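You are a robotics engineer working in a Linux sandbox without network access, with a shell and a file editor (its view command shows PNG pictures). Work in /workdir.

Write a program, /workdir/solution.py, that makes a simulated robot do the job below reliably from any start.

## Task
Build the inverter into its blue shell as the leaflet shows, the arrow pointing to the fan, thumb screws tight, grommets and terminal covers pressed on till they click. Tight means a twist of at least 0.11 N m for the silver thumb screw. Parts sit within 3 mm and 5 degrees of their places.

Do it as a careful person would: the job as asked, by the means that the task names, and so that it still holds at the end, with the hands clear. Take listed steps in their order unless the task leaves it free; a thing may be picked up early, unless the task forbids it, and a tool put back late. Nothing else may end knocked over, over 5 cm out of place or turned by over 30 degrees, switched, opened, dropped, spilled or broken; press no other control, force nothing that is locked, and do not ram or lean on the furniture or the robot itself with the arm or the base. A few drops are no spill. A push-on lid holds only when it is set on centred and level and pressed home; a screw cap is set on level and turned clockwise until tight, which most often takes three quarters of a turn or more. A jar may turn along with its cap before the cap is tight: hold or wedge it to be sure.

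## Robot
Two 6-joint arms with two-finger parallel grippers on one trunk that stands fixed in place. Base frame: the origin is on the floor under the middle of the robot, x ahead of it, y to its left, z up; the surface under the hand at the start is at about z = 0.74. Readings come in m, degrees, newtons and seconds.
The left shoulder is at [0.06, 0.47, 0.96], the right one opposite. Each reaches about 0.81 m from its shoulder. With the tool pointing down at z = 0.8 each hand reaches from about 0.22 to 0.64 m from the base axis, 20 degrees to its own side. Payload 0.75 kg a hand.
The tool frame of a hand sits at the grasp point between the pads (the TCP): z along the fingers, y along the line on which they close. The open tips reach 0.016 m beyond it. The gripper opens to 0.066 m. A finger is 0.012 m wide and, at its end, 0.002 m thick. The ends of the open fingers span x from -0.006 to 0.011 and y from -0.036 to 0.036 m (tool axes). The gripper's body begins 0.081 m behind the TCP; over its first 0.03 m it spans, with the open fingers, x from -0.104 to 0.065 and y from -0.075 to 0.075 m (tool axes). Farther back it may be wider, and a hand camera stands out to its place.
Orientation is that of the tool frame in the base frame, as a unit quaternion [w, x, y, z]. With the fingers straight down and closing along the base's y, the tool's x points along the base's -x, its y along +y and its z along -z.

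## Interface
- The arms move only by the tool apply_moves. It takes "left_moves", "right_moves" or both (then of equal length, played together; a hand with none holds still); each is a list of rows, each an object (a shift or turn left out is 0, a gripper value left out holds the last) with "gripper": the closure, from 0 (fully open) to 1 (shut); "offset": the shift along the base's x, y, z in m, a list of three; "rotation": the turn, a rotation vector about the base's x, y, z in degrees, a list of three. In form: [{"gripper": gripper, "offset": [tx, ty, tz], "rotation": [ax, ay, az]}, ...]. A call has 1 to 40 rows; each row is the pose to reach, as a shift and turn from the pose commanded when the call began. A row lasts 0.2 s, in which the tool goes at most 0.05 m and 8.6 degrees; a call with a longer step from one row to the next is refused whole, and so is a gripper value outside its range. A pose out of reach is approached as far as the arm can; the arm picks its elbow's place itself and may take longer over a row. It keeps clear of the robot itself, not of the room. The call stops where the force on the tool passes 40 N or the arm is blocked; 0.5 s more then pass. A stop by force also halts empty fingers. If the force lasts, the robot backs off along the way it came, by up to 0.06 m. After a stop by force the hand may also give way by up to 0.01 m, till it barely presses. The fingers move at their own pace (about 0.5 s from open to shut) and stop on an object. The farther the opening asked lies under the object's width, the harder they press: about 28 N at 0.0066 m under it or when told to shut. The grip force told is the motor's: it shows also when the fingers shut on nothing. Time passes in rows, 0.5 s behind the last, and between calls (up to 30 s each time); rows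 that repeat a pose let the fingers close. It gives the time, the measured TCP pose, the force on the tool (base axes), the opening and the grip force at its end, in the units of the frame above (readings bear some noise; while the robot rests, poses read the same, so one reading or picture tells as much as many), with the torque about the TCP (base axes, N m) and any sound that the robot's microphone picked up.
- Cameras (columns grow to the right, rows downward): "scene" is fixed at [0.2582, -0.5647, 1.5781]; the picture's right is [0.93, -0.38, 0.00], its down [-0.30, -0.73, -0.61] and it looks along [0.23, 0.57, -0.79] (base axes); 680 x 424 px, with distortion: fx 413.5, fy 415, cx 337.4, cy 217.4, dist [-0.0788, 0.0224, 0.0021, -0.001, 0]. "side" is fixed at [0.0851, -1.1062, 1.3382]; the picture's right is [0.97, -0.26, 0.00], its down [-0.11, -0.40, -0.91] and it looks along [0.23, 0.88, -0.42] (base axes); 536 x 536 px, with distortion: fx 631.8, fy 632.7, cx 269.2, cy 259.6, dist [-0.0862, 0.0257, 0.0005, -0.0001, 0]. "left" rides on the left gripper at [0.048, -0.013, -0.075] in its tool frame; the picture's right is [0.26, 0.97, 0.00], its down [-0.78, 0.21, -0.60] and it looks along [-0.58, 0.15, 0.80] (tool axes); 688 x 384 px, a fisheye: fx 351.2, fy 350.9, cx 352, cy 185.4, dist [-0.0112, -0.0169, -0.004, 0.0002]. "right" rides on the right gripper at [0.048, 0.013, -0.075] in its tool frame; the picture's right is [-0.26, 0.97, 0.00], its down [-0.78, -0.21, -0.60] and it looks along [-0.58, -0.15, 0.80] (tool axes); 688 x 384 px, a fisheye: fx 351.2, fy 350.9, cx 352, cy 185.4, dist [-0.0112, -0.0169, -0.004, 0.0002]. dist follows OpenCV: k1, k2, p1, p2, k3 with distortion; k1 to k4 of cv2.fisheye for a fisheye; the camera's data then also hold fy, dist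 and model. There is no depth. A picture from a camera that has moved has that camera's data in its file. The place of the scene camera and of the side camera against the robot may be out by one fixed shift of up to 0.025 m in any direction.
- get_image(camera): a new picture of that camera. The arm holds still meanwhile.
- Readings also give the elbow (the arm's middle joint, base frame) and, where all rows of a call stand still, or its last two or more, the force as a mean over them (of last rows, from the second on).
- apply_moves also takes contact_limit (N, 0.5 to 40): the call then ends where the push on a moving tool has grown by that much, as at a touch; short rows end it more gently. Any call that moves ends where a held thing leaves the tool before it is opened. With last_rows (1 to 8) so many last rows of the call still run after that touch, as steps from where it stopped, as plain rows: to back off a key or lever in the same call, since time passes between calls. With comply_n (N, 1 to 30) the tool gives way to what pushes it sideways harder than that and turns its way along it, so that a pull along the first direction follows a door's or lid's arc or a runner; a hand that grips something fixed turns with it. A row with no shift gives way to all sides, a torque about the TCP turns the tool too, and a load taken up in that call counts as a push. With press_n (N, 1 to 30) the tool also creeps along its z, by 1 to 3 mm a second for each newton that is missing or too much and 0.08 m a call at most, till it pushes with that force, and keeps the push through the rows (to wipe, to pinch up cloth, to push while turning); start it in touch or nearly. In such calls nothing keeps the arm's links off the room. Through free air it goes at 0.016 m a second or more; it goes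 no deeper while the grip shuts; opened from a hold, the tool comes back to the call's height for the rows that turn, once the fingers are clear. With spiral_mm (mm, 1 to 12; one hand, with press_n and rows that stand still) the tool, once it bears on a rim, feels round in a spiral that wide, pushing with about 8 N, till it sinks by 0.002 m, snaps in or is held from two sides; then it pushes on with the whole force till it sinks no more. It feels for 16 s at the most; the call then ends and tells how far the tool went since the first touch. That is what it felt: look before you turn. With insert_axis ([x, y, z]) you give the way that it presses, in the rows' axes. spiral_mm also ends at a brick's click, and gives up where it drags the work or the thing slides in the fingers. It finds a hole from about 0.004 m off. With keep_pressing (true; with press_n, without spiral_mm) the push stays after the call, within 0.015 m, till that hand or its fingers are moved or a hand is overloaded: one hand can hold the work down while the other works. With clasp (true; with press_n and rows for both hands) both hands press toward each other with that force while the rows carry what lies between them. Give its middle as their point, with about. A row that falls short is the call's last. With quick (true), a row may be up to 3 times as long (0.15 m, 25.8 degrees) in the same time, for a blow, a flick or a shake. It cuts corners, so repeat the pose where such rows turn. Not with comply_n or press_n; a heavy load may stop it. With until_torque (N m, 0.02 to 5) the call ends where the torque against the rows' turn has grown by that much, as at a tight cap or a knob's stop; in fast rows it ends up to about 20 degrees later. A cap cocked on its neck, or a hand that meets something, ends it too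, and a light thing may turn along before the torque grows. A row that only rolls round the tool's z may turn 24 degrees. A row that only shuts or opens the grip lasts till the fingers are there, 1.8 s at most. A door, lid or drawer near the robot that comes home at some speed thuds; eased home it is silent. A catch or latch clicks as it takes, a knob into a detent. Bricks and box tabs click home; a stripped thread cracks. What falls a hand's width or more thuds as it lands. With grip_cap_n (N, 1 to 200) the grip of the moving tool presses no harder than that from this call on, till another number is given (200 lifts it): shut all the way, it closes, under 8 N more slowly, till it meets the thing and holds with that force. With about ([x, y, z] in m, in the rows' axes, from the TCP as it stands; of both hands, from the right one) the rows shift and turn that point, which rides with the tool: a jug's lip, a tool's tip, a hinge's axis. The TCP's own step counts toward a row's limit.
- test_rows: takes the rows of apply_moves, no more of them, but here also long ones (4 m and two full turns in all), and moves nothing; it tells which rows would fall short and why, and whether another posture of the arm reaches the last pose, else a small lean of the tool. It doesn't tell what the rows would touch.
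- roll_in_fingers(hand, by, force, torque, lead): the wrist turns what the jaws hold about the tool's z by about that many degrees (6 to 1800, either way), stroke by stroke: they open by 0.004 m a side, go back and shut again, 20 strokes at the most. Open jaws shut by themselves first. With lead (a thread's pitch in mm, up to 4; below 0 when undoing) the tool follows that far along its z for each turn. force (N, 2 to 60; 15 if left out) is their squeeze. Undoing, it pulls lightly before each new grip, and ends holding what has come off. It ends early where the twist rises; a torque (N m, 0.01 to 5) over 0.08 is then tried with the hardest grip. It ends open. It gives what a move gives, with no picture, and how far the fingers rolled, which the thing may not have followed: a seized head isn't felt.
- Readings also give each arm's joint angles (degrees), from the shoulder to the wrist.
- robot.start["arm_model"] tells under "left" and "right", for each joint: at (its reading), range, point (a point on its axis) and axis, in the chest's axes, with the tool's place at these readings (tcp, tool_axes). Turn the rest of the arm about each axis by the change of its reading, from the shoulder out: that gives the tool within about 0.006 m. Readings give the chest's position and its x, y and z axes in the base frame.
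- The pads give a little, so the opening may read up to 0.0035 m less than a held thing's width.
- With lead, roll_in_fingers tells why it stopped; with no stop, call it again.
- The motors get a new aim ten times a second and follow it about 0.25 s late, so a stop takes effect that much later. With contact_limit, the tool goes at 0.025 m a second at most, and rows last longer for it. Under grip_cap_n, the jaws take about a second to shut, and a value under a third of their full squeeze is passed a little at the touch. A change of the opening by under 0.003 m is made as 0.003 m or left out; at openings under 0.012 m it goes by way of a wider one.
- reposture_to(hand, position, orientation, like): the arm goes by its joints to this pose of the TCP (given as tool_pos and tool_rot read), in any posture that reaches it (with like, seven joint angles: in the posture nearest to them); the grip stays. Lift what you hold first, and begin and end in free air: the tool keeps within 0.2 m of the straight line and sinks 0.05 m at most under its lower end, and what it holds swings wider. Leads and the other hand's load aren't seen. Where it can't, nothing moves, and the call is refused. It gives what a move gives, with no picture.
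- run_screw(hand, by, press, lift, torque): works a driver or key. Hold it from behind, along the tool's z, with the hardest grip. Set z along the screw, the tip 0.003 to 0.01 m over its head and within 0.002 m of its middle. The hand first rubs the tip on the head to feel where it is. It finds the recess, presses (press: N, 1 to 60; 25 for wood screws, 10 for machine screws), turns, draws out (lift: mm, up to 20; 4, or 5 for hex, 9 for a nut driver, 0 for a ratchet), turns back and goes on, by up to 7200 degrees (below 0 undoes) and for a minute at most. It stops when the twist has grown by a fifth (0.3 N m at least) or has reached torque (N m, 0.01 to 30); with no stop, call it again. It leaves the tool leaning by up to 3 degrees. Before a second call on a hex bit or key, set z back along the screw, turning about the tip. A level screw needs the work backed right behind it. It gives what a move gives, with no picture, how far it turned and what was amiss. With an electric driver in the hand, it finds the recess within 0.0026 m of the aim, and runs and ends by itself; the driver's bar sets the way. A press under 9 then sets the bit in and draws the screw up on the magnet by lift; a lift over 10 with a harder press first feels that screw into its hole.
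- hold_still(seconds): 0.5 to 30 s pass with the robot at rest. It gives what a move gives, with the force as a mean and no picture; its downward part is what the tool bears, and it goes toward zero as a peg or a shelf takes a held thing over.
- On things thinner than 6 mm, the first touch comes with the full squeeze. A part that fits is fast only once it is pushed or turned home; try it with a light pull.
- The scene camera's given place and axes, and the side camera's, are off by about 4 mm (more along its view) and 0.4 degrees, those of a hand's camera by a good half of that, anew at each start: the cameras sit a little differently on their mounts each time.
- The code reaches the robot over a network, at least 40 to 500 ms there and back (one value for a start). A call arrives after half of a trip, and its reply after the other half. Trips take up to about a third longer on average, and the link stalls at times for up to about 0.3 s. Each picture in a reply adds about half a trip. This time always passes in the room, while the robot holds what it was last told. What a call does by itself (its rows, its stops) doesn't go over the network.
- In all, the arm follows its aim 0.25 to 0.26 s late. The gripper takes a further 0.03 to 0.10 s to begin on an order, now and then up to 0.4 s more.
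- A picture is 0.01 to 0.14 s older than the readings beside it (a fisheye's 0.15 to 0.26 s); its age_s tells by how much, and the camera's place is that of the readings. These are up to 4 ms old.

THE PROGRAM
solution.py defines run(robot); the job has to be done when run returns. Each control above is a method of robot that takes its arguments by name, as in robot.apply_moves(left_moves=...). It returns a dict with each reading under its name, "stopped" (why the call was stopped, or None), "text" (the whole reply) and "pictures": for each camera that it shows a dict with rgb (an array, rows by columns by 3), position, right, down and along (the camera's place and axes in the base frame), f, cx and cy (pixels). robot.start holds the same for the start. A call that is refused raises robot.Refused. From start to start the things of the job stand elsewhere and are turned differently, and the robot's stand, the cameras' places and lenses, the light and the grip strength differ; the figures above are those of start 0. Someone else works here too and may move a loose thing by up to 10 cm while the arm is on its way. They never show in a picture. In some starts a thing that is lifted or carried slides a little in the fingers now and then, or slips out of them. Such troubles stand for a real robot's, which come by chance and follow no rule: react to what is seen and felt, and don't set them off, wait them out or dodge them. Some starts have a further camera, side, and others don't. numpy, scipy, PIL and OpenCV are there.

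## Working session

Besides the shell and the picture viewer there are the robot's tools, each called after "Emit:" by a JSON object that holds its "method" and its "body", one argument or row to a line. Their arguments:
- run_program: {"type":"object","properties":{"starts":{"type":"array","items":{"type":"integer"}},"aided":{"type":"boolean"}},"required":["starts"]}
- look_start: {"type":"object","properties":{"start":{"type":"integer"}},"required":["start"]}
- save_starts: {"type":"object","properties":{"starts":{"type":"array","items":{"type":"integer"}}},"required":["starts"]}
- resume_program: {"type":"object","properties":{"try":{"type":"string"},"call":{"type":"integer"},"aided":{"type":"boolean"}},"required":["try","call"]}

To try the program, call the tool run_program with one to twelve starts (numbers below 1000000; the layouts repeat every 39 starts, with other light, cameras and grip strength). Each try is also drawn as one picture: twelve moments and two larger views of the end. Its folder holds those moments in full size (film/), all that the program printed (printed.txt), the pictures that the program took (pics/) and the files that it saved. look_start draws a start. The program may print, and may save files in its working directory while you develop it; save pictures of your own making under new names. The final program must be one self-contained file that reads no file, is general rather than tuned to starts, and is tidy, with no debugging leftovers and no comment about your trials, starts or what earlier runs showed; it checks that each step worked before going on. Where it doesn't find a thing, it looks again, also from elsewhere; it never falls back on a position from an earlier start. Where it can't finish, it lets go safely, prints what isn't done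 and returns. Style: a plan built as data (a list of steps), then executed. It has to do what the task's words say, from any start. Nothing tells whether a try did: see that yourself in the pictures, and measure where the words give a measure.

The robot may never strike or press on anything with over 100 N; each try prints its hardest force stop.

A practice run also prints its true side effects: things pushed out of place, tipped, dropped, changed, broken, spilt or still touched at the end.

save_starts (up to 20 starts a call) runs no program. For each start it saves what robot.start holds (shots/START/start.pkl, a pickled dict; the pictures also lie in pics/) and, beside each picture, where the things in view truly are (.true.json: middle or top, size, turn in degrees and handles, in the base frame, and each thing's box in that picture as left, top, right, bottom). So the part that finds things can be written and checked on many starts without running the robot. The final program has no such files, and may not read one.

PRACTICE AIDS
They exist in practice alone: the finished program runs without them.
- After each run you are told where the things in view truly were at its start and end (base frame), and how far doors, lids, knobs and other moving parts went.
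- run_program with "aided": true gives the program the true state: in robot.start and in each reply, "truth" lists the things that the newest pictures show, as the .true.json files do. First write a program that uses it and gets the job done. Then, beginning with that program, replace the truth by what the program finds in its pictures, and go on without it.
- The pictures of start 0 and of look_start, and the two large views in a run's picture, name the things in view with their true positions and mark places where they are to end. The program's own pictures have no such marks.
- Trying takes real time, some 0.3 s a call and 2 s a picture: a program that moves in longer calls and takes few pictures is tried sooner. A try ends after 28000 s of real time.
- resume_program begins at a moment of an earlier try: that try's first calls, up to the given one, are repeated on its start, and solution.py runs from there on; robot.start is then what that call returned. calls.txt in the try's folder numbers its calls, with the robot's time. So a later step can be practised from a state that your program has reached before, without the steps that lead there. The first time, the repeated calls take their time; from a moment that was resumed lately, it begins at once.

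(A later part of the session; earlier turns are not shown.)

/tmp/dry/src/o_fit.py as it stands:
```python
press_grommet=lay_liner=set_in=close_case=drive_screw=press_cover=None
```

```bash
cd /workdir && cat src/l_ways.py src/m_stance.py
```

```text
# ---------------------------------------------------------------- choosing grasps, and sites at which to change them

Entry = namedtuple("Entry", "heights hover lead slack")  # where a part may catch on its way in, and how true its `lead` must be there
Site = namedtuple("Site", "T fee host entry rest seat", defaults=[None])  # T: a part's pose there; fee: the cost of a stop there on the way
Leg = namedtuple("Leg", "thing arm grasp pick site place")  # pick, place: the part's poses, spun to suit the grasp
FLAT_ENTRY = Entry((0.0,), 0.03, np.eye(4), (3, 3, 1.2, 1.5, 1.5, 8))
SCREW_TIP, SCREW_SLACK = shift(z=-0.0175), (0.35, 0.35, 1.2, 1.5, 1.5, 9)


class Floor(Chart):
    """How much free bench there is round each spot."""

    def __init__(self, scenery):
        super().__init__((0.52, 0, TABLE), (0.42, 0.7), 2 * MM)
        free = np.pad(np.ones(np.subtract(self.points.shape[:2], 2), np.uint8), 1)
        for shape, T in scenery:
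            for solid in shape.solids:
                cv2.fillConvexPoly(free, cv2.convexHull(self.cells(apply(T, solid.corners))[:, ::-1].round().astype(np.int32)), 0)
        self.room = cv2.distanceTransform(free, cv2.DIST_L2, 5) * self.step

    def clearance(self, shape, poses):
        """How far a shape keeps from all else in each of many poses."""
        found = []
        for some in np.array_split(poses, 1 + len(poses) // 1000):
            cells = self.cells(shape.footprint @ some[:, :2, :3].transpose(0, 2, 1) + some[:, None, :2, 3]) + 0.5
            found.append(self.room.ravel()[np.ravel_multi_index(cells.astype(int).T, self.room.shape, "clip")].min(axis=0))
        return np.concatenate(found)


def level_poses(xs, ys, yaws):
    poses = np.tile([flat(0, 0, yaw) for yaw in yaws], (len(xs), len(ys), 1, 1, 1))
    poses[..., 0, 3], poses[..., 1, 3] = xs[:, None, None], ys[:, None]
    return poses.reshape(-1, 4, 4)


def reach_costs(cell, grasps, poses):
    """What it costs to work at each pose of a part, for each arm and each grasp."""
    tools = poses[..., None, :, :] @ np.array([g.T for g in grasps])
    tools[..., 2, 3] += 0.025
    leaning = (np.arccos(np.clip(-tools[..., 2, 2], -1, 1)) / 1.0) ** 2 + np.array([g.cost for g in grasps]) / 2
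    return np.stack([effort(arm, tools) + leaning for arm in cell.arms], axis=-2)


def steepness(grasp):
    return round(angle_between(grasp.T[:3, 2], -Z))


def crowding(grasp, at, scenery, out=0.025 * Z):
    """The cost of what stands near the open hand on a part at a pose, and on its ways from there; infinite if it touches."""
    T, (jaws, body) = at @ grasp.T, hand(grasp.opening)
    least = 0.006
    for away in (0 * Z, out / 3, out, -0.008 * T[:3, 2], -0.02 * T[:3, 2], -0.04 * T[:3, 2]):
        least = room([jaws], pose(away) @ T, scenery, least)
        if least < 0.0005:
            return np.inf
    behind = room([body], T, scenery, 0.012)
    return np.inf if behind < 0 else ((0.006 - least) / 0.005) ** 2 + ((0.012 - behind) / 0.012) ** 2


def roomy(kind, seat):
    """Where the open hand must have room on a part that is built in. The liner is let go with the fingers nearly shut."""
    return shift(z=0.03) @ seat if kind is LINER else seat


def resting_sites(cell, things):
    """Where a part may be put down for a while: on the free bench, and a screw in the strip."""
    kind, sites = things[0].kind, []
    moving = cell.riders(things[0]) if len(things) == 1 else ()
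    floor = Floor(cell.scenery(moving) + cell.bounds)
    tipped = kind.small and kind is not SCREW and any(t.rest and t.rest.lying for t in things)
    for rest in [] if kind in (FAN, OUTLET) else kind.rests[:1 + tipped]:
        yaws = [0] if rest.turns == 1 else range(0, 360 if rest.lying else 360 // kind.sides, 30)
        apart = 0.035 if rest.lying else 0.025
        poses = level_poses(np.arange(0.225, 0.66, apart), np.arange(-0.4, 0.41, apart), yaws) @ rest.T
        sites += [Site(T, 2 + max(0, 1 - free / 0.05) + rest.lying, cell.bench, FLAT_ENTRY, rest)
                  for T, free in zip(poses, floor.clearance(kind.shape, poses)) if free > 0.012]
    for x, radius in STRIP_HOLES if kind is SCREW else ():
        height = 0.0215 if radius < 3 else 0.0185
        T = cell.one(STRIP).pose @ shift(x * MM, 0, height)
        if all(norm((t.pose - T)[:2, 3]) > 0.012 for t in cell.things if t.kind.small):
            sites.append(Site(T, 1 if radius < 3 else 2.5, cell.one(STRIP), Entry((0.0315 - height,), 0.02, SCREW_TIP, SCREW_SLACK), kind.rests[1]))
    return sites


class Relay:
    """The ways by which the hands may get one of some like parts from where it lies to other sites, in one leg or more.

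    `cost` has a row for each pose at each site, the parts' own sites first, and a column for each arm and grasp.
    """

    def __init__(self, cell, things, sites, steepest=90, rough=False):
        self.cell, self.things, self.kind = cell, things, things[0].kind
        self.sites = [Site(t.pose, np.inf, None, None, t.rest) for t in things] + sites
        self.grasps, self.vetted = self.kind.rough_grasps if rough else self.kind.grasps, set()
        like = {lying: self.kind.alike(np.eye(4), lying) for lying in (False, True)}
        poses = [site.T @ like[bool(site.rest and site.rest.lying)] for site in self.sites]
        counts = [len(p) for p in poses]
        self.poses, self.first = np.vstack(poses), np.cumsum([0] + counts[:-1])
        self.site = np.repeat(np.arange(len(counts)), counts)
        self.fees = np.array([site.fee for site in self.sites])
        cost = reach_costs(cell, self.grasps, self.poses)
        for k, grasp in enumerate(self.grasps):
            corners = apply(grasp.T, np.vstack([shape.hull for shape, _ in hand(grasp.opening)]))
            cost[(self.poses[:, 2, :3] @ corners.T).min(axis=1) + self.poses[:, 2, 3] < TABLE - 0.0006, :, k] = np.inf
            if steepness(grasp) > steepest:
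                cost[np.repeat([site.rest is None for site in self.sites], counts), :, k] = np.inf
        self.cost = cost

    def vet(self, row, k):
        """Count in what stands in the way of a grasp at a row's pose. Tells whether that had not been done yet."""
        if (row, k) in self.vetted:
            return False
        self.vetted.add((row, k))
        index, at = self.site[row], self.poses[row]
        site, thing = self.sites[index], self.things[min(index, len(self.things) - 1)]
        scenery = self.cell.scenery(self.cell.riders(thing) if site.host is None or len(self.things) == 1 else ())
        at, out = (roomy(self.kind, at), at[:3, 2]) if site.rest is None else (at, Z)
        self.cost[row, :, k] += crowding(self.grasps[k], at, scenery, self.kind.rise * out)
        return True

    def spread(self):
        """The least costs of getting a part to each row and into each grasp, and whence it comes in each case."""
        cost = self.cost.reshape(len(self.poses), -1)
        at = np.where(np.arange(len(self.sites)) < len(self.things), 0.0, np.inf)
        for _ in range(4):
            taking = at[self.site, None] + cost
            source, held = taking.argmin(axis=0), taking.min(axis=0)
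            leaving = held + cost
            column, arrived = leaving.argmin(axis=1), leaving.min(axis=1)
            at = np.minimum(at, np.minimum.reduceat(arrived, self.first) + self.fees)
        return arrived, column, held, source

    def holds(self, vetted):
        """What it costs to have a part in each arm's hand in each grasp."""
        for row, k in np.argwhere(np.isfinite(self.cost[self.site < len(self.things)]).any(axis=1)) if vetted else ():
            self.vet(row, k)
        return self.spread()[2].reshape(2, -1)

    def way(self, prices):
        """The cost and the legs of the best way to a site, given a price for ending at each."""
        prices = np.r_[np.full(len(self.things), np.inf), prices][self.site]
        for _ in range(1500):
            arrived, column, _, source = self.spread()
            row = (arrived + prices).argmin()
            total, legs = (arrived + prices)[row], []
            while np.isfinite(total) and (not legs or self.site[legs[0][0]] >= len(self.things)):
                if legs:
                    rows = np.flatnonzero(self.site == self.site[legs[0][0]])
                    row = rows[arrived[rows].argmin()]
                legs.insert(0, (source[column[row]], row, *divmod(column[row], len(self.grasps))))
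            if not any([self.vet(row, k) for start, end, _, k in legs for row in (start, end)]):
                return total, [Leg(self.things[self.site[legs[0][0]]], self.cell.arms[arm], self.grasps[k], self.poses[start],
                                   self.sites[self.site[end]], self.poses[end]) for start, end, arm, k in legs]
        return np.inf, []


# ---------------------------------------------------------------- choosing where the case stands

Move = namedtuple("Move", "cost sweep leg")  # sweep: the poses that the case passes through on this leg
UPPER_SEAT = shift(z=0.03)
FIN_GRASPS = [g._replace(T=UPPER_SEAT @ g.T) for x in (0, -45, 45)
              for g in pinches((x, 0, 42), (Y, -Y), 41.6, 8, (0, 22, -22, 42, -42), 14, abs(x) / 150)]
WALL_GRASPS = [g for x, y in ((-27, -44.5), (-50, -44.5), (36, 44.5), (55, 44.5))
               for g in pinches((x, y, 29.6), (Y, -Y), 3, 15, (0, 22, -22, 42, -42), cost=abs(x) / 150)]
NEVER = 50.0  # the cost of what cannot be done


def levelled(T):
    return flat(T[0, 3], T[1, 3], heading(T[:3, 0]))


def free_seats(cell, step):
    return [seat for seat in step.seats if not any(t.seat is seat for t in cell.things)]


def loose(cell, kind):
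    return [t for t in cell.all(kind) if t.seat is None]


def built_before(kind):
    """The shapes and poses that make up the case when the turn of a kind of part comes."""
    steps = itertools.takewhile(lambda step: step.kind is not kind, PLAN)
    return [(LOWER.shape, np.eye(4))] + [(step.kind.shape, seat) for step in steps for seat in step.seats]


def tightness(clearance):
    return np.where(clearance < 0.008, np.inf, np.maximum(0, 1 - clearance / 0.025))


def under(points, poses, margin):
    """Whether the case in each of many poses comes within a margin of each of some points."""
    x, y = np.moveaxis(np.abs((points[:, :2] - poses[:, None, :2, 3]) @ poses[:, :2, :2]) - margin, -1, 0)
    return (x < 0.118) & (y < 0.046) | (x < 0.095) & (y < 0.072 - margin / 3)


def in_the_way(cell, points, poses):
    """Whether the case in each of many poses would keep the hands from each of some points. Far off, they come in at a slant."""
    ways = np.array([(arm.chain.shoulder - points) * (1, 1, 0) for arm in cell.arms])
    way = ways[np.linalg.norm(ways, axis=2).argmin(axis=0), np.arange(len(points))]
    slant = np.clip(np.linalg.norm(way, axis=1, keepdims=True) - 0.55, 0, 0.08) * unit(way)
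    return under(points, poses, 0.033) | under(points + slant, poses, 0.033)


def strides(A, B):
    """How much of a move it is from each of many poses on the bench to another."""
    turned = np.arccos(np.clip((A[..., :2, 0] * B[..., :2, 0]).sum(axis=-1), -1, 1))
    return np.hypot(np.linalg.norm((A - B)[..., :2, 3], axis=-1) / 0.2, turned)


class Slides:
    """The ways of dragging the case, as a graph with a node for each stance and for each grasp that is within reach there."""

    def __init__(self, poses, neighbours, cost, hindrance):
        self.count = count = len(poses)
        usable = (cost < 3.5) & np.isfinite(hindrance)[:, None]
        stance, column = np.nonzero(usable)
        self.stance, self.column = np.r_[np.arange(count), stance], np.r_[np.full(count, -1), column]
        node = count - 1 + np.cumsum(usable).reshape(usable.shape)
        (a, b), source = neighbours, len(self.stance)
        pair, k = np.nonzero(usable[a] & usable[b])
        toll = strides(poses[a], poses[b])[pair] * (1 + 0.6 * cost[a[pair], k] + 0.3 * hindrance[a[pair]])
        edges = [(node[a[pair], k], node[b[pair], k], toll), (stance, node[usable], cost[usable] / 2),
                 (node[usable], stance, 2 + cost[usable] / 2), (np.full(count, source), np.arange(count), np.ones(count))]
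        start, end, weight = map(np.concatenate, zip(*edges))
        self.graph = coo_matrix((weight + 1e-6, (start, end)), (source + 1,) * 2).tocsr()

    def costs(self, prices):
        """The least cost from each stance, given a price for ending at each."""
        self.graph.data[-self.count:] = prices + 1e-6
        far, self.next = dijkstra(self.graph, indices=len(self.stance), return_predecessors=True, limit=prices.min() + 30)
        return far[:self.count]

    def first_leg(self):
        """The arm and grasp, and the stances, of the first leg from the last stance under the latest prices."""
        nodes = [self.next[self.count - 1]]
        while nodes[-1] >= self.count:
            nodes.append(self.next[nodes[-1]])
        return self.column[nodes[0]], self.stance[nodes[:-1]]


class Stances:
    """The poses in which the case has room on the bench, and what the steps of the job cost in each."""

    def __init__(self, cell):
        self.cell, self.tables = cell, {}
        grid = np.arange(0.3, 0.66, 0.01), np.arange(-0.36, 0.37, 0.02), np.arange(0, 360, 15)
        poses = level_poses(*grid)
        clearance = Floor([(t.shape, t.pose) for t in cell.things if not t.kind.grasps and not t.lost] + cell.bounds).clearance(LOWER.shape, poses)
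        free = np.isfinite(tightness(clearance))
        self.grid, self.tight = poses[free], tightness(clearance[free])
        index = np.where(free, np.cumsum(free) - 1, -1).reshape([len(g) for g in grid])
        index = np.pad(index, ((1, 1), (1, 1), (0, 0)), constant_values=-1)
        ways = [way for way in itertools.product((-1, 0, 1), repeat=3) if 0 < np.abs(way).sum() < 3]
        pairs = np.hstack([(index.ravel(), np.roll(index, way, (0, 1, 2)).ravel()) for way in ways])
        self.neighbours = pairs[:, (pairs >= 0).all(axis=0)]
        self.handles = {closed: [g._replace(cost=g.cost + c) for g in grasps
                                 if (c := crowding(g, np.eye(4), built_before(RED_COVER if closed else UPPER))) < 2]
                        for closed, grasps in ((False, WALL_GRASPS), (True, FIN_GRASPS))}

    def table(self, key, costs):
        """Costs at all stances and, in a last row, where the case stands now."""
        if key not in self.tables:
            self.tables[key] = costs(self.grid)
        return np.vstack([self.tables[key], costs(self.poses[-1:])])

    def grasping(self, grasps):
        return self.table(id(grasps), lambda poses: reach_costs(self.cell, grasps, poses).reshape(len(poses), -1))

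    def filling(self, step, seat):
        """What filling a seat costs at each stance, for each arm and grasp."""
        def costs(poses):
            cost = np.full((len(poses), 2, len(step.kind.grasps)), np.inf)
            for at, k, snug in step.fitting[id(seat)]:
                cost[..., k] = np.minimum(cost[..., k], snug + reach_costs(self.cell, [step.kind.grasps[k]], poses @ at)[..., 0])
            return cost

        steadying = self.grasping(FIN_GRASPS).reshape(len(self.poses), 2, -1).min(axis=2)[:, ::-1, None] / 2 if step.steadied else 0
        return self.table(id(seat), costs) + steadying

    def move(self, steps, stuck):
        """The move of the case that best serves the steps to come, or None if it had better stay.

        The steps are gone through backwards, to find what the rest of the job costs from each stance, later moves included.
        """
        cell, case, here = self.cell, self.cell.one(LOWER), len(self.grid)
        self.poses = np.vstack([self.grid, levelled(case.pose)[None]])
        near = np.flatnonzero(strides(self.grid, self.poses[here]) < 0.25)
        neighbours = np.hstack([self.neighbours, (near, np.full(len(near), here))])
        later, hindrance, handles = 0, np.r_[self.tight, 0], self.handles[True]
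        for step in steps[::-1]:
            parts, seats = loose(cell, step.kind), free_seats(cell, step)
            barred = np.zeros(len(self.poses))
            for part in parts:
                if part in stuck:
                    hindrance[:-1] += np.where(under(part.middle[None], self.grid, 0.015)[:, 0], np.inf, 0)
                    barred += NEVER * in_the_way(cell, part.middle[None], self.poses)[:, 0]
                elif part.kind.small:
                    hindrance[:-1] += 1.5 * in_the_way(cell, part.middle[None], self.grid)[:, 0]
                elif part.parent is None:
                    hindrance[:-1] += tightness(Floor([(part.shape, part.pose)]).clearance(LOWER.shape, self.grid))
            handles = {UPPER: self.handles[False], BOARD: LOWER.grasps}.get(step.kind, handles)
            grip = self.grasping(handles)
            slides = None if handles is LOWER.grasps else Slides(self.poses, neighbours, grip, hindrance)
            held = Relay(cell, parts, resting_sites(cell, parts)).holds(vetted=step is steps[0])
            costs = [np.minimum((self.filling(step, seat) + held).min(axis=(1, 2)), NEVER) for seat in seats]
            onward = {(): later}
            for left in (c for n in range(len(seats)) for c in itertools.combinations(range(len(seats)), n + 1)):
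                value = np.min([costs[k] + onward[tuple(j for j in left if j != k)] for k in left], axis=0) + barred * (len(left) == 1)
                prices = value + hindrance
                moving = slides.costs(prices) if slides else 2 + grip.min(axis=1) + (prices + grip.min(axis=1)).min()
                if step.kind is SCREW and len(left) == len(step.seats):
                    moving = moving + 15  # the upper shell is not fast yet
                later = onward[left] = np.minimum(value, moving)
        if moving[here] > value[here] - 0.3:
            return None
        if slides is None:
            move = self.lift(prices[:-1])
            return move if move and move.cost < value[here] else None
        column, path = slides.first_leg()
        arm, k = divmod(column, len(handles))
        site = Site(self.poses[path[-1]], 0, cell.bench, None, LOWER.rests[0])
        return Move(moving[here], self.poses[path], Leg(case, cell.arms[arm], handles[k], self.poses[here], site, site.T))

    def lift(self, prices):
        """The best way to carry the case to a stance."""
        cell, case = self.cell, self.cell.one(LOWER)
        best = np.argsort(prices + self.grasping(LOWER.grasps)[:-1].min(axis=1))[:400]
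        sites = resting_sites(cell, [case])
        goals = [Site(T, np.inf, cell.bench, FLAT_ENTRY, LOWER.rests[0]) for T in self.grid[best]]
        cost, legs = Relay(cell, [case], sites + goals).way(np.r_[np.full(len(sites), np.inf), prices[best] + 1.2])
        return Move(cost, np.array([leg.place for leg in legs]), legs[0]) if legs else None
```

```bash
cd /workdir && cat src/n_skill.py src/o_fit.py src/p_plan.py src/q_run.py
```

```text
# ---------------------------------------------------------------- picking up and putting down

TIPS = pose(PINCH) @ turn(X, 180)
SHORT = 0.0025  # how far above an entry a part is lined up


def sight(cell, arm, thing):
    """Observe a thing that ought to be in view, and give it up for lost if it is not."""
    if not set(cell.riders(thing)) & set(cell.observe(arm, thing).fits):
        thing.lose()
        raise Trouble("the %s is not where it was" % thing.name)


def close_in(cell, leg):
    """Bring the open fingers round a thing and shut them."""
    arm, thing, grasp = leg.arm, leg.thing, leg.grasp
    thing.respin(inv(thing.pose) @ leg.pick if thing.kind.sides > 1 else np.eye(4))

    def goal(short):
        return thing.pose @ grasp.T @ shift(z=-short)

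    planned = goal(0)
    cell.travel(arm, goal(0.04), grasp.opening)
    for short, pace in ((0.015, 0.025), (0, 0.006)):
        sight(cell, arm, thing)
        if max(np.divide(gap_between(planned, goal(0)), (0.012, 14))) > 1:
            raise Trouble("the %s lies otherwise than it seemed" % thing.name)
        arm.glide(goal(short), pace=pace, free=short > 0)
    arm.settle(goal(0) @ TIPS, TIPS, (1.0, 1.0, 0.7, 1.5, 1.5, 1.5), tries=4)
    arm.grip(0)
    if not holds(arm, grasp):
        arm.grip(grasp.opening)
        arm.draw_back(0.04)
        thing.loosen(thing.play())
        raise Trouble("the fingers did not shut on the %s as they should" % thing.name)


def holds(arm, grasp):
    return min(grasp.width - 2, 0.85 * grasp.width - 1) < arm.gap < grasp.width + 1.2 if grasp.width else arm.gap > 2


def pick(cell, leg):
    """Take hold of a thing and lift it."""
    arm, thing, pinch = leg.arm, leg.thing, leg.grasp.T @ pose(PINCH)
    close_in(cell, leg)
    slid = twist(inv(thing.pose @ pinch) @ arm.tool.pose @ pose(PINCH)) * (1, 0, 1, 0, 1, 0)
    held = pose(PINCH) @ inv(untwist(slid)) @ inv(pinch)
    thing.put(arm.tool, held, carried(inv(held) @ pose(PINCH), doubt([1.2, 0.4, 1.2], [1.5, 3, 1.5])))
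    arm.load, arm.leg = thing, leg
    arm.glide(pose(thing.kind.rise * Z if thing.rest else 0.03 * thing.pose[:3, 2]) @ arm.tool.pose, pace=0.012, free=False)
    if thing.kind.small:
        arm.draw_back(0.02)
    check_load(cell, arm)


def check_load(cell, arm, *doubted):
    """Observe, and make sure that the hand still holds its part. A thin one does not show in the fingers' gap."""
    thing, grasp = arm.load, arm.leg.grasp
    seen = thing in cell.observe(arm, *doubted).fits
    if not holds(arm, grasp) or (not seen and 0 < grasp.width < 2):
        arm.unload()
        thing.lose()
        raise Trouble("the %s has left the fingers" % thing.name)


class Berth:
    """A held part and the place that it is going to."""

    def __init__(self, cell, leg):
        self.cell, self.arm, self.thing, self.site, self.lean = cell, leg.arm, leg.thing, leg.site, np.eye(4)
        self.host, self.entry, self.place, self.opening = leg.site.host, leg.site.entry, leg.place, leg.grasp.opening

    @property
    def lead(self):
        return self.thing.T @ self.entry.lead

    @property
    def axis(self):
        return (self.host.pose @ self.place)[:3, 2]

    @property
    def off(self):
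        """The part's twist from its place."""
        return twist(inv(self.host.pose @ self.place @ self.lean) @ self.thing.pose)

    def goal(self, height):
        """The tool's pose with the part that far out of its place."""
        return self.host.pose @ self.place @ shift(z=height) @ self.lean @ inv(self.thing.T)

    def look(self):
        check_load(self.cell, self.arm, self.cell.one(LOWER))

    def approach(self):
        self.cell.travel(self.arm, self.goal(self.entry.heights[0] + self.entry.hover))
        self.look()

    def enter(self, height):
        """Line the part up over a height at which it may catch, and take it a little way past."""
        arm = self.arm
        arm.glide(self.goal(height + 0.006), pace=0.012, free=height == self.entry.heights[0])
        for _ in range(1 + (self.site.entry is not FLAT_ENTRY)):
            self.look()
            arm.settle(self.goal(height) @ self.lead, self.lead, self.entry.slack, SHORT)
        arm.advance(self.lead, min(SHORT + 0.003, self.off[2] + 0.001))

    def sink(self, depth):
        """Ease the part down to a height. Tells whether it got there."""
        for height in np.linspace(self.off[2], depth, 2 + int(abs(self.off[2] - depth) / 0.009))[1:]:
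            self.arm.glide(self.goal(height), pace=0.003, free=False)
            if self.off[2] > max(height, 0) + 0.004:
                return False
        self.look()
        return self.off[2] < max(depth, 0) + 0.002

    def back_out(self):
        self.arm.glide(self.goal(self.entry.heights[0] + 0.012), pace=0.006, free=False)

    def insert(self, depth=-0.001):
        self.approach()
        for _ in range(5):
            for height in self.entry.heights:
                self.enter(height)
            if self.sink(depth):
                return
            self.back_out()
        raise Trouble("the %s does not go in" % self.thing.name)

    def push(self, force):
        """Press the part towards its place with about this force."""
        arm = self.arm
        arm.play([arm.lead(arm.reach(self.goal(self.off[2])), 0) + arm.yielding(-force * self.axis, self.lead[:3, 3])] * 3)

    def release(self, opening=None):
        """Open the fingers, and take the part to stay where it is, or to drop flat if it leans."""
        arm, thing, rest = self.arm, self.thing, self.site.rest
        arm.relax()
        arm.grip(opening or self.opening)
        arm.unload()
        if rest:
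            thing.lie(self.host.pose @ self.place, rest, *((3, 5) if self.host is self.cell.bench else (1, 1)))
        else:
            thing.put(self.host, self.place @ untwist(self.off * (1, 1, 1, 0, 0, 1) * (self.lean[2, 2] == 1)), doubt(0, 0))
            thing.loosen(thing.leeway(1, 1))
        thing.rest, self.lean = rest, np.eye(4)

    def let_go(self, opening=None):
        """Release the part and draw back. Tells whether it is seen there."""
        self.release(opening)
        self.arm.draw_back(0.035)
        return self.seen()

    def seen(self):
        cell, thing = self.cell, self.thing
        view = cell.observe(self.arm, thing)
        return thing in view.fits or thing in cell.look_at(thing.middle, 0.14 + 0.8 * thing.shape.radius, thing, unlike=view).fits

    def finish(self, fast=True):
        self.release()
        self.arm.draw_back(0.035)
        self.check(fast)

    def check(self, fast):
        """Take the part as built in if it is `fast` and seen to sit in its place."""
        thing = self.thing
        if not self.seen():
            thing.lose()
            raise Trouble("the %s is not to be seen in its place" % thing.name)
        if not fast:
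            raise Trouble("the %s is not fast" % thing.name)
        if norm(self.off[:3]) > 0.0022 or np.degrees(norm(self.off[3:6 - thing.kind.small])) > 4:
            raise Trouble("the %s does not sit right" % thing.name)
        thing.seat = self.site.seat


def anchored(leg):
    """The leg with its place told in the frame of the site's host, so that it follows what is learnt of the host."""
    return leg._replace(place=inv(leg.site.host.pose) @ leg.place)


def shift_part(cell, leg):
    """Carry a part to a site where it rests."""
    leg = anchored(leg)
    pick(cell, leg)
    berth = Berth(cell, leg)
    berth.insert()
    if not berth.let_go() or not leg.grasp.width:
        leg.thing.lose()
        seek(cell, leg.thing)


def fetch(cell, step):
    """Get a part for a step into the hand that can build it in, by way of other sites if need be. Returns the last leg."""
    parts, host = loose(cell, step.kind), cell.one(step.host)
    for _ in range(5):
        sites = resting_sites(cell, parts)
        goals = [Site(host.pose @ inv(host.seat) @ seat, np.inf, host, step.entry, None, seat) for seat in free_seats(cell, step)]
        _, legs = Relay(cell, parts, sites + goals, step.steepest).way(np.r_[np.full(len(sites), np.inf), np.zeros(len(goals))])
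        if not legs:
            if not (step.kind.small and any(set_aside(cell, part, cell.one(LOWER).pose[None], True) for part in parts)):
                break
        elif len(legs) == 1:
            leg = anchored(legs[0])
            pick(cell, leg)
            return leg
        else:
            shift_part(cell, legs[0])
            parts = [legs[0].thing]
    raise Trouble("there is no way to bring the %s" % step.kind.name)


def set_aside(cell, thing, sweep, rough=False):
    """Take a small part out of the way of the case, best to where both hands reach it. Tells whether there was a way."""
    sites = [site for site in resting_sites(cell, [thing]) if not rough or site.rest.lying]
    if not sites or rough and not (thing.rest and thing.rest.lying):
        return False
    relay, points = Relay(cell, [thing], sites, rough=rough), np.array([site.T[:3, 3] for site in sites])
    reach = np.minimum(np.minimum.reduceat(relay.cost.min(axis=2), relay.first)[1:], 3).sum(axis=1) / 2
    prices = np.where([site.host is cell.bench for site in sites], 3 + reach + under(points, sweep, 0.07).any(axis=0), 0)
    _, legs = relay.way(np.where(in_the_way(cell, points, sweep).any(axis=0), np.inf, relay.fees[1:] + prices))
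    if legs:
        shift_part(cell, legs[0])
    return bool(legs) or not rough and set_aside(cell, thing, sweep, True)


def slide(cell, move):
    """Drag the case along the bench."""
    arm, case = move.leg.arm, move.leg.thing
    close_in(cell, move.leg)
    try:
        for stop in [*move.sweep[3:-2:3], move.leg.place, move.leg.place]:
            if max(np.divide(gap_between(case.pose, stop), (0.005, 4))) > 1:
                hold = inv(case.pose) @ arm.tool.pose
                pull = arm.yielding(3.5 * unit((stop @ hold - arm.tool.pose)[:3, 3]), PINCH)
                arm.play([aim + pull for aim in arm.aims_for(arm.line(stop @ hold, 0.012))[:-1]])
                arm.relax()
                case.lie(levelled(arm.tool.pose @ inv(hold)), case.rest, 3, 3)
                cell.observe(arm, case)
    finally:
        arm.grip(move.leg.grasp.opening)
        case.loosen(case.leeway([1.5, 1.5, 0], [0, 0, 1]))
        arm.draw_back(0.05)
    sight(cell, arm, case)


def stand_case(cell, stances, steps):
    """Move the case, as far as that helps, to where the hands reach what comes next. Small parts are kept clear of it."""
    stuck = []
    for _ in range(20):
        move = stances.move(steps, stuck)
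        sweep = move.sweep if move else cell.one(LOWER).pose[None]
        later = [t for t in cell.things if t.kind.small and t.seat is None and (move or t.kind is not steps[0].kind)]
        blocking = [t for t in later if t not in stuck and in_the_way(cell, t.middle[None], sweep).any()]
        if blocking:
            stuck += [] if set_aside(cell, blocking[0], sweep) else blocking[:1]
        elif move is None:
            return
        elif move.leg.site.entry:
            shift_part(cell, move.leg)
        else:
            slide(cell, move)


# ---------------------------------------------------------------- building parts in

LINER_LEAN = shift(y=-0.034) @ turn(X, 6) @ shift(y=0.034)  # leaves room for a finger between the liner and the wall
PRESSES = (8, 14, 19, 23, 27, 31, 35)  # N
DEEP_TWIRL = turn(X, 180) @ shift(z=-0.0105)  # the tool's pose on a screw's seat, the fingertips just clear of the lid
HEAD = shift(z=0.01) @ turn(X, 180)
STROKE, LAST_STROKE = 280, 28  # degrees
RISING, TIGHT = 0.095, 0.125  # N m, as read


def set_in(berth):
    berth.insert()
    berth.finish()


def lay_liner(berth):
    berth.lean = LINER_LEAN
    berth.insert()
    berth.let_go(5)
    berth.thing.seat, berth.thing.watched = berth.site.seat, False


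def close_case(berth):
    set_in(berth)
    for thing in berth.cell.riders(berth.cell.one(BOARD)):
        thing.watched = False


def press_home(berth, brace=lambda force: None):
    """Line a part up and press it in, harder and harder. Tells whether it clicked."""
    arm, mouth = berth.arm, berth.entry.heights[0]
    for _ in range(4):
        berth.enter(mouth)
        arm.glide(berth.goal(0.005), pace=0.002, free=False)
        for force in PRESSES:
            brace(force)
            berth.push(force)
            clicked, caught = arm.clicked, force > PRESSES[0] and berth.off[2] > mouth - MM
            if clicked or caught or arm.force @ berth.axis > 30:
                break
        for share in (0.5, 0):
            berth.push(share * force)
            brace(share * force)
        if clicked or not caught:
            return clicked
        berth.back_out()
    raise Trouble("the %s does not go in" % berth.thing.name)


def press_grommet(berth):
    berth.approach()
    berth.finish(fast=press_home(berth))


def press_cover(berth):
    """Press a cover onto its terminal while the other hand holds the case by its fins."""
    cell, helper, case = berth.cell, berth.arm.partner, berth.cell.one(LOWER)
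    berth.approach()
    scenery = cell.scenery() + [(shape, berth.goal(0)) for shape, _ in hand(berth.opening)]
    costs = reach_costs(cell, FIN_GRASPS, case.pose)[cell.arms.index(helper)] + [crowding(g, case.pose, scenery) for g in FIN_GRASPS]
    if np.isinf(costs.min()):
        raise Trouble("the %s hand cannot hold the case" % helper.side)
    grasp = FIN_GRASPS[costs.argmin()]
    close_in(cell, Leg(case, helper, grasp, case.pose, None, None))
    try:
        hold = helper.lead(helper.q, 0)
        clicked = press_home(berth, lambda force: helper.play([hold + helper.yielding(0.8 * force * berth.axis - min(force, 10) * Z, PINCH)] * 2))
    finally:
        helper.relax()
        helper.grip(grasp.opening)
        helper.draw_back(0.04)
    berth.finish(fast=clicked)


def wind(arm, angle, press, limit):
    """Turn what the fingers hold clockwise, pressing down, until the twist passes a limit. Returns the highest twist."""
    start, most = arm.lead(arm.q, 0) + arm.yielding(-press * Z, PINCH), 0.0
    arm.play([start] * 2)
    for turned in np.linspace(0, angle, 8)[1:]:
        arm.play([start + arm.clockwise * turned] * 2)
        most = max(most, arm.moment[2])
        if most > limit:
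            break
    return most


def take_head(berth, angle):
    """Wind the open hand back for a stroke, centre it on the screw and shut it."""
    arm = berth.arm
    arm.steer(spaced(arm, [arm.q, np.r_[arm.q[:5], -arm.chain.sense * angle / 2]]), free=False)
    if berth.thing not in berth.cell.observe(arm, berth.thing, berth.cell.one(LOWER)).fits:
        raise Trouble("the thumb screw is not to be seen in its hole")
    seat = berth.host.pose @ berth.place @ shift(*berth.off[:2])
    goal = seat @ turn(Z, heading((inv(seat) @ arm.tool.pose)[:3, 0])) @ DEEP_TWIRL
    arm.settle(goal @ HEAD, HEAD, (0.6, 0.6, 0.6, 1.2, 1.2, 10), tries=6)
    arm.grip(0)
    if not holds(arm, TWIRL):
        raise Trouble("the fingers did not shut on the thumb screw")


def drive_screw(berth):
    """Put a screw into its post and turn it, stroke by stroke, until it has stood a firm twist several times running."""
    arm = berth.arm
    berth.place = berth.place @ turn(Z, STROKE / 2 + arm.chain.sense * arm.reach(berth.goal(0))[5])
    berth.insert(0.0045)
    wind(arm, STROKE, 6, RISING)
    berth.release()
    firm = 0
    try:
        for _ in range(30):
            angle, limit = (LAST_STROKE, np.inf) if firm else (STROKE, RISING)
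            take_head(berth, angle)
            with suppress(Stopped):
                firm = firm + 1 if wind(arm, angle, 2, limit) > min(limit, TIGHT) else 0
            arm.relax()
            arm.grip(TWIRL.opening)
            if firm > 3:
                break
    finally:
        arm.grip(TWIRL.opening)
        arm.draw_back(0.035)
    berth.check(fast=firm > 3)


# ---------------------------------------------------------------- the job

@dataclass(eq=False)
class Step:
    """Fill each of the `seats` (poses in the lower shell's frame) with a part of a kind.

    `host` is the part that it fits to; `steepest` limits the grasp's tilt; `steadied` asks for the other hand on the case.
    """
    text: str
    kind: Kind
    seats: list
    entry: Entry
    skill: callable
    host: Kind = LOWER
    steepest: int = 90
    steadied: bool = False

    @cached_property
    def fitting(self):
        """For each seat: the part's poses in it and the grasps that have room there, with the cost of their crowding."""
        ways = {id(seat): [(at, k, crowding(grasp, roomy(self.kind, at), built_before(self.kind), self.kind.rise * at[:3, 2]))
                           for at in self.kind.alike(seat)[:self.kind.sides:1 + self.kind.small] for k, grasp in enumerate(self.kind.grasps)
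                           if steepness(grasp) <= self.steepest and (at @ grasp.T)[2, 2] < -0.35] for seat in self.seats}
        return {key: [way for way in found if np.isfinite(way[2])] for key, found in ways.items()}


BOARD_SEAT = shift(z=0.0068)
FAN_SEAT, OUTLET_SEAT = shift(-0.113, 0, 0.003) @ turn(Z, -90), shift(0.113, 0, 0.003) @ turn(Z, 90)
END_ENTRY = Entry((0.0266,), 0.04, np.eye(4), (0.35, 0.7, 1.2, 1.5, 0.6, 0.8))
COVER_ENTRY = Entry((0.017,), 0.025, shift(z=-0.0095), (0.4, 0.4, 1.2, 1.5, 1.5, 9))
PLAN = [
    Step("press the grommets into the flanges", GROMMET, [shift(a * 0.07, b * 0.061, 0.0128) for a, b in CORNERS],
         Entry((0.0084,), 0.03, shift(z=-0.0127), (0.5, 0.5, 1.2, 2, 2, 9)), press_grommet, steepest=30),
    Step("lay the liner in the lower shell", LINER, [shift(z=0.003)],
         Entry((0.008,), 0.06, np.eye(4), (0.6, 0.8, 1.2, 1.5, 1, 0.8)), lay_liner),
    Step("set the circuit board on the liner", BOARD, [BOARD_SEAT],
         Entry((0.023, 0.003), 0.045, np.eye(4), (0.5, 0.7, 1.2, 1, 0.6, 0.5)), set_in),
    Step("lay the thermal pad on the heat sink", PAD, [BOARD_SEAT @ shift(-0.022, 0.0298, 0.049)],
         Entry((0.0,), 0.03, np.eye(4), (0.7, 0.6, 1.2, 2, 1.5, 1.2)), set_in, host=BOARD),
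    Step("slide the fan end in at the arrow's head", FAN, [FAN_SEAT], END_ENTRY, set_in),
    Step("slide the outlet end in", OUTLET, [OUTLET_SEAT], END_ENTRY, set_in),
    Step("put the upper shell on", UPPER, [UPPER_SEAT], Entry((0.029,), 0.03, np.eye(4), (0.6, 0.35, 1.2, 1, 0.5, 0.25)), close_case),
    Step("screw the thumb screws tight", SCREW, [UPPER_SEAT @ shift(a * 0.101, b * 0.0375, 0.0385) for a, b in CORNERS],
         Entry((0.01,), 0.025, SCREW_TIP, (0.35, 0.35, 1.2, 1, 1, 9)), drive_screw, steepest=0),
] + [
    Step("press the %s on" % kind.name, kind, [FAN_SEAT @ shift(x, -0.0185, 0.042) @ turn(X, 90)], COVER_ENTRY, press_cover,
         host=FAN, steadied=True) for kind, x in ((RED_COVER, 0.0271), (BLACK_COVER, -0.0271))
]


def put_back(cell, arm):
    """Put the part that a hand holds back where it was taken from."""
    leg = arm.leg
    if leg.thing.rest:
        site = Site(leg.pick, 0, cell.bench, Entry((0.013,), 0.025, np.eye(4), (0.6, 0.6, 1.2, 1.5, 1.5, 1.5)), leg.thing.rest)
        leg = leg._replace(site=site, place=leg.pick)
    berth = Berth(cell, leg)
    with suppress(Trouble):
        berth.insert()
    if arm.load and not berth.let_go():
        leg.thing.lose()


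def clear_away(cell):
    """Get both hands empty and out of the way, as far as that can be done."""
    for arm in cell.arms:
        with suppress(Trouble, cell.robot.Refused):
            if arm.load:
                put_back(cell, arm)
            cell.park(arm)


def carry_out(cell, stances, steps):
    """Do the first of the steps. After a trouble the hands are cleared and the rest of the step is planned anew."""
    step, case, troubles = steps[0], cell.one(LOWER), 0
    while free_seats(cell, step):
        try:
            if troubles and not case.lost:
                cell.look_at(case.middle, 0.25, case)
            for thing in cell.things:
                if thing.lost and thing.kind not in (RACK, STAND):
                    seek(cell, thing)
            stand_case(cell, stances, steps)
            step.skill(Berth(cell, fetch(cell, step)))
        except (Trouble, cell.robot.Refused) as trouble:
            troubles += 1
            if troubles > 5 + len(step.seats):
                raise
            print("Trying again to %s: %s." % (step.text, trouble))
            clear_away(cell)


def run(robot):
    cell, steps = Cell(robot), list(PLAN)
    try:
        calibrate(cell)
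        survey(cell)
        stances = Stances(cell)
        while steps:
            carry_out(cell, stances, steps)
            print("Done:", steps.pop(0).text)
    except (Trouble, robot.Refused) as trouble:
        print("Giving up: %s." % trouble)
    clear_away(cell)
    for step in steps:
        print("Not done:", step.text)
```

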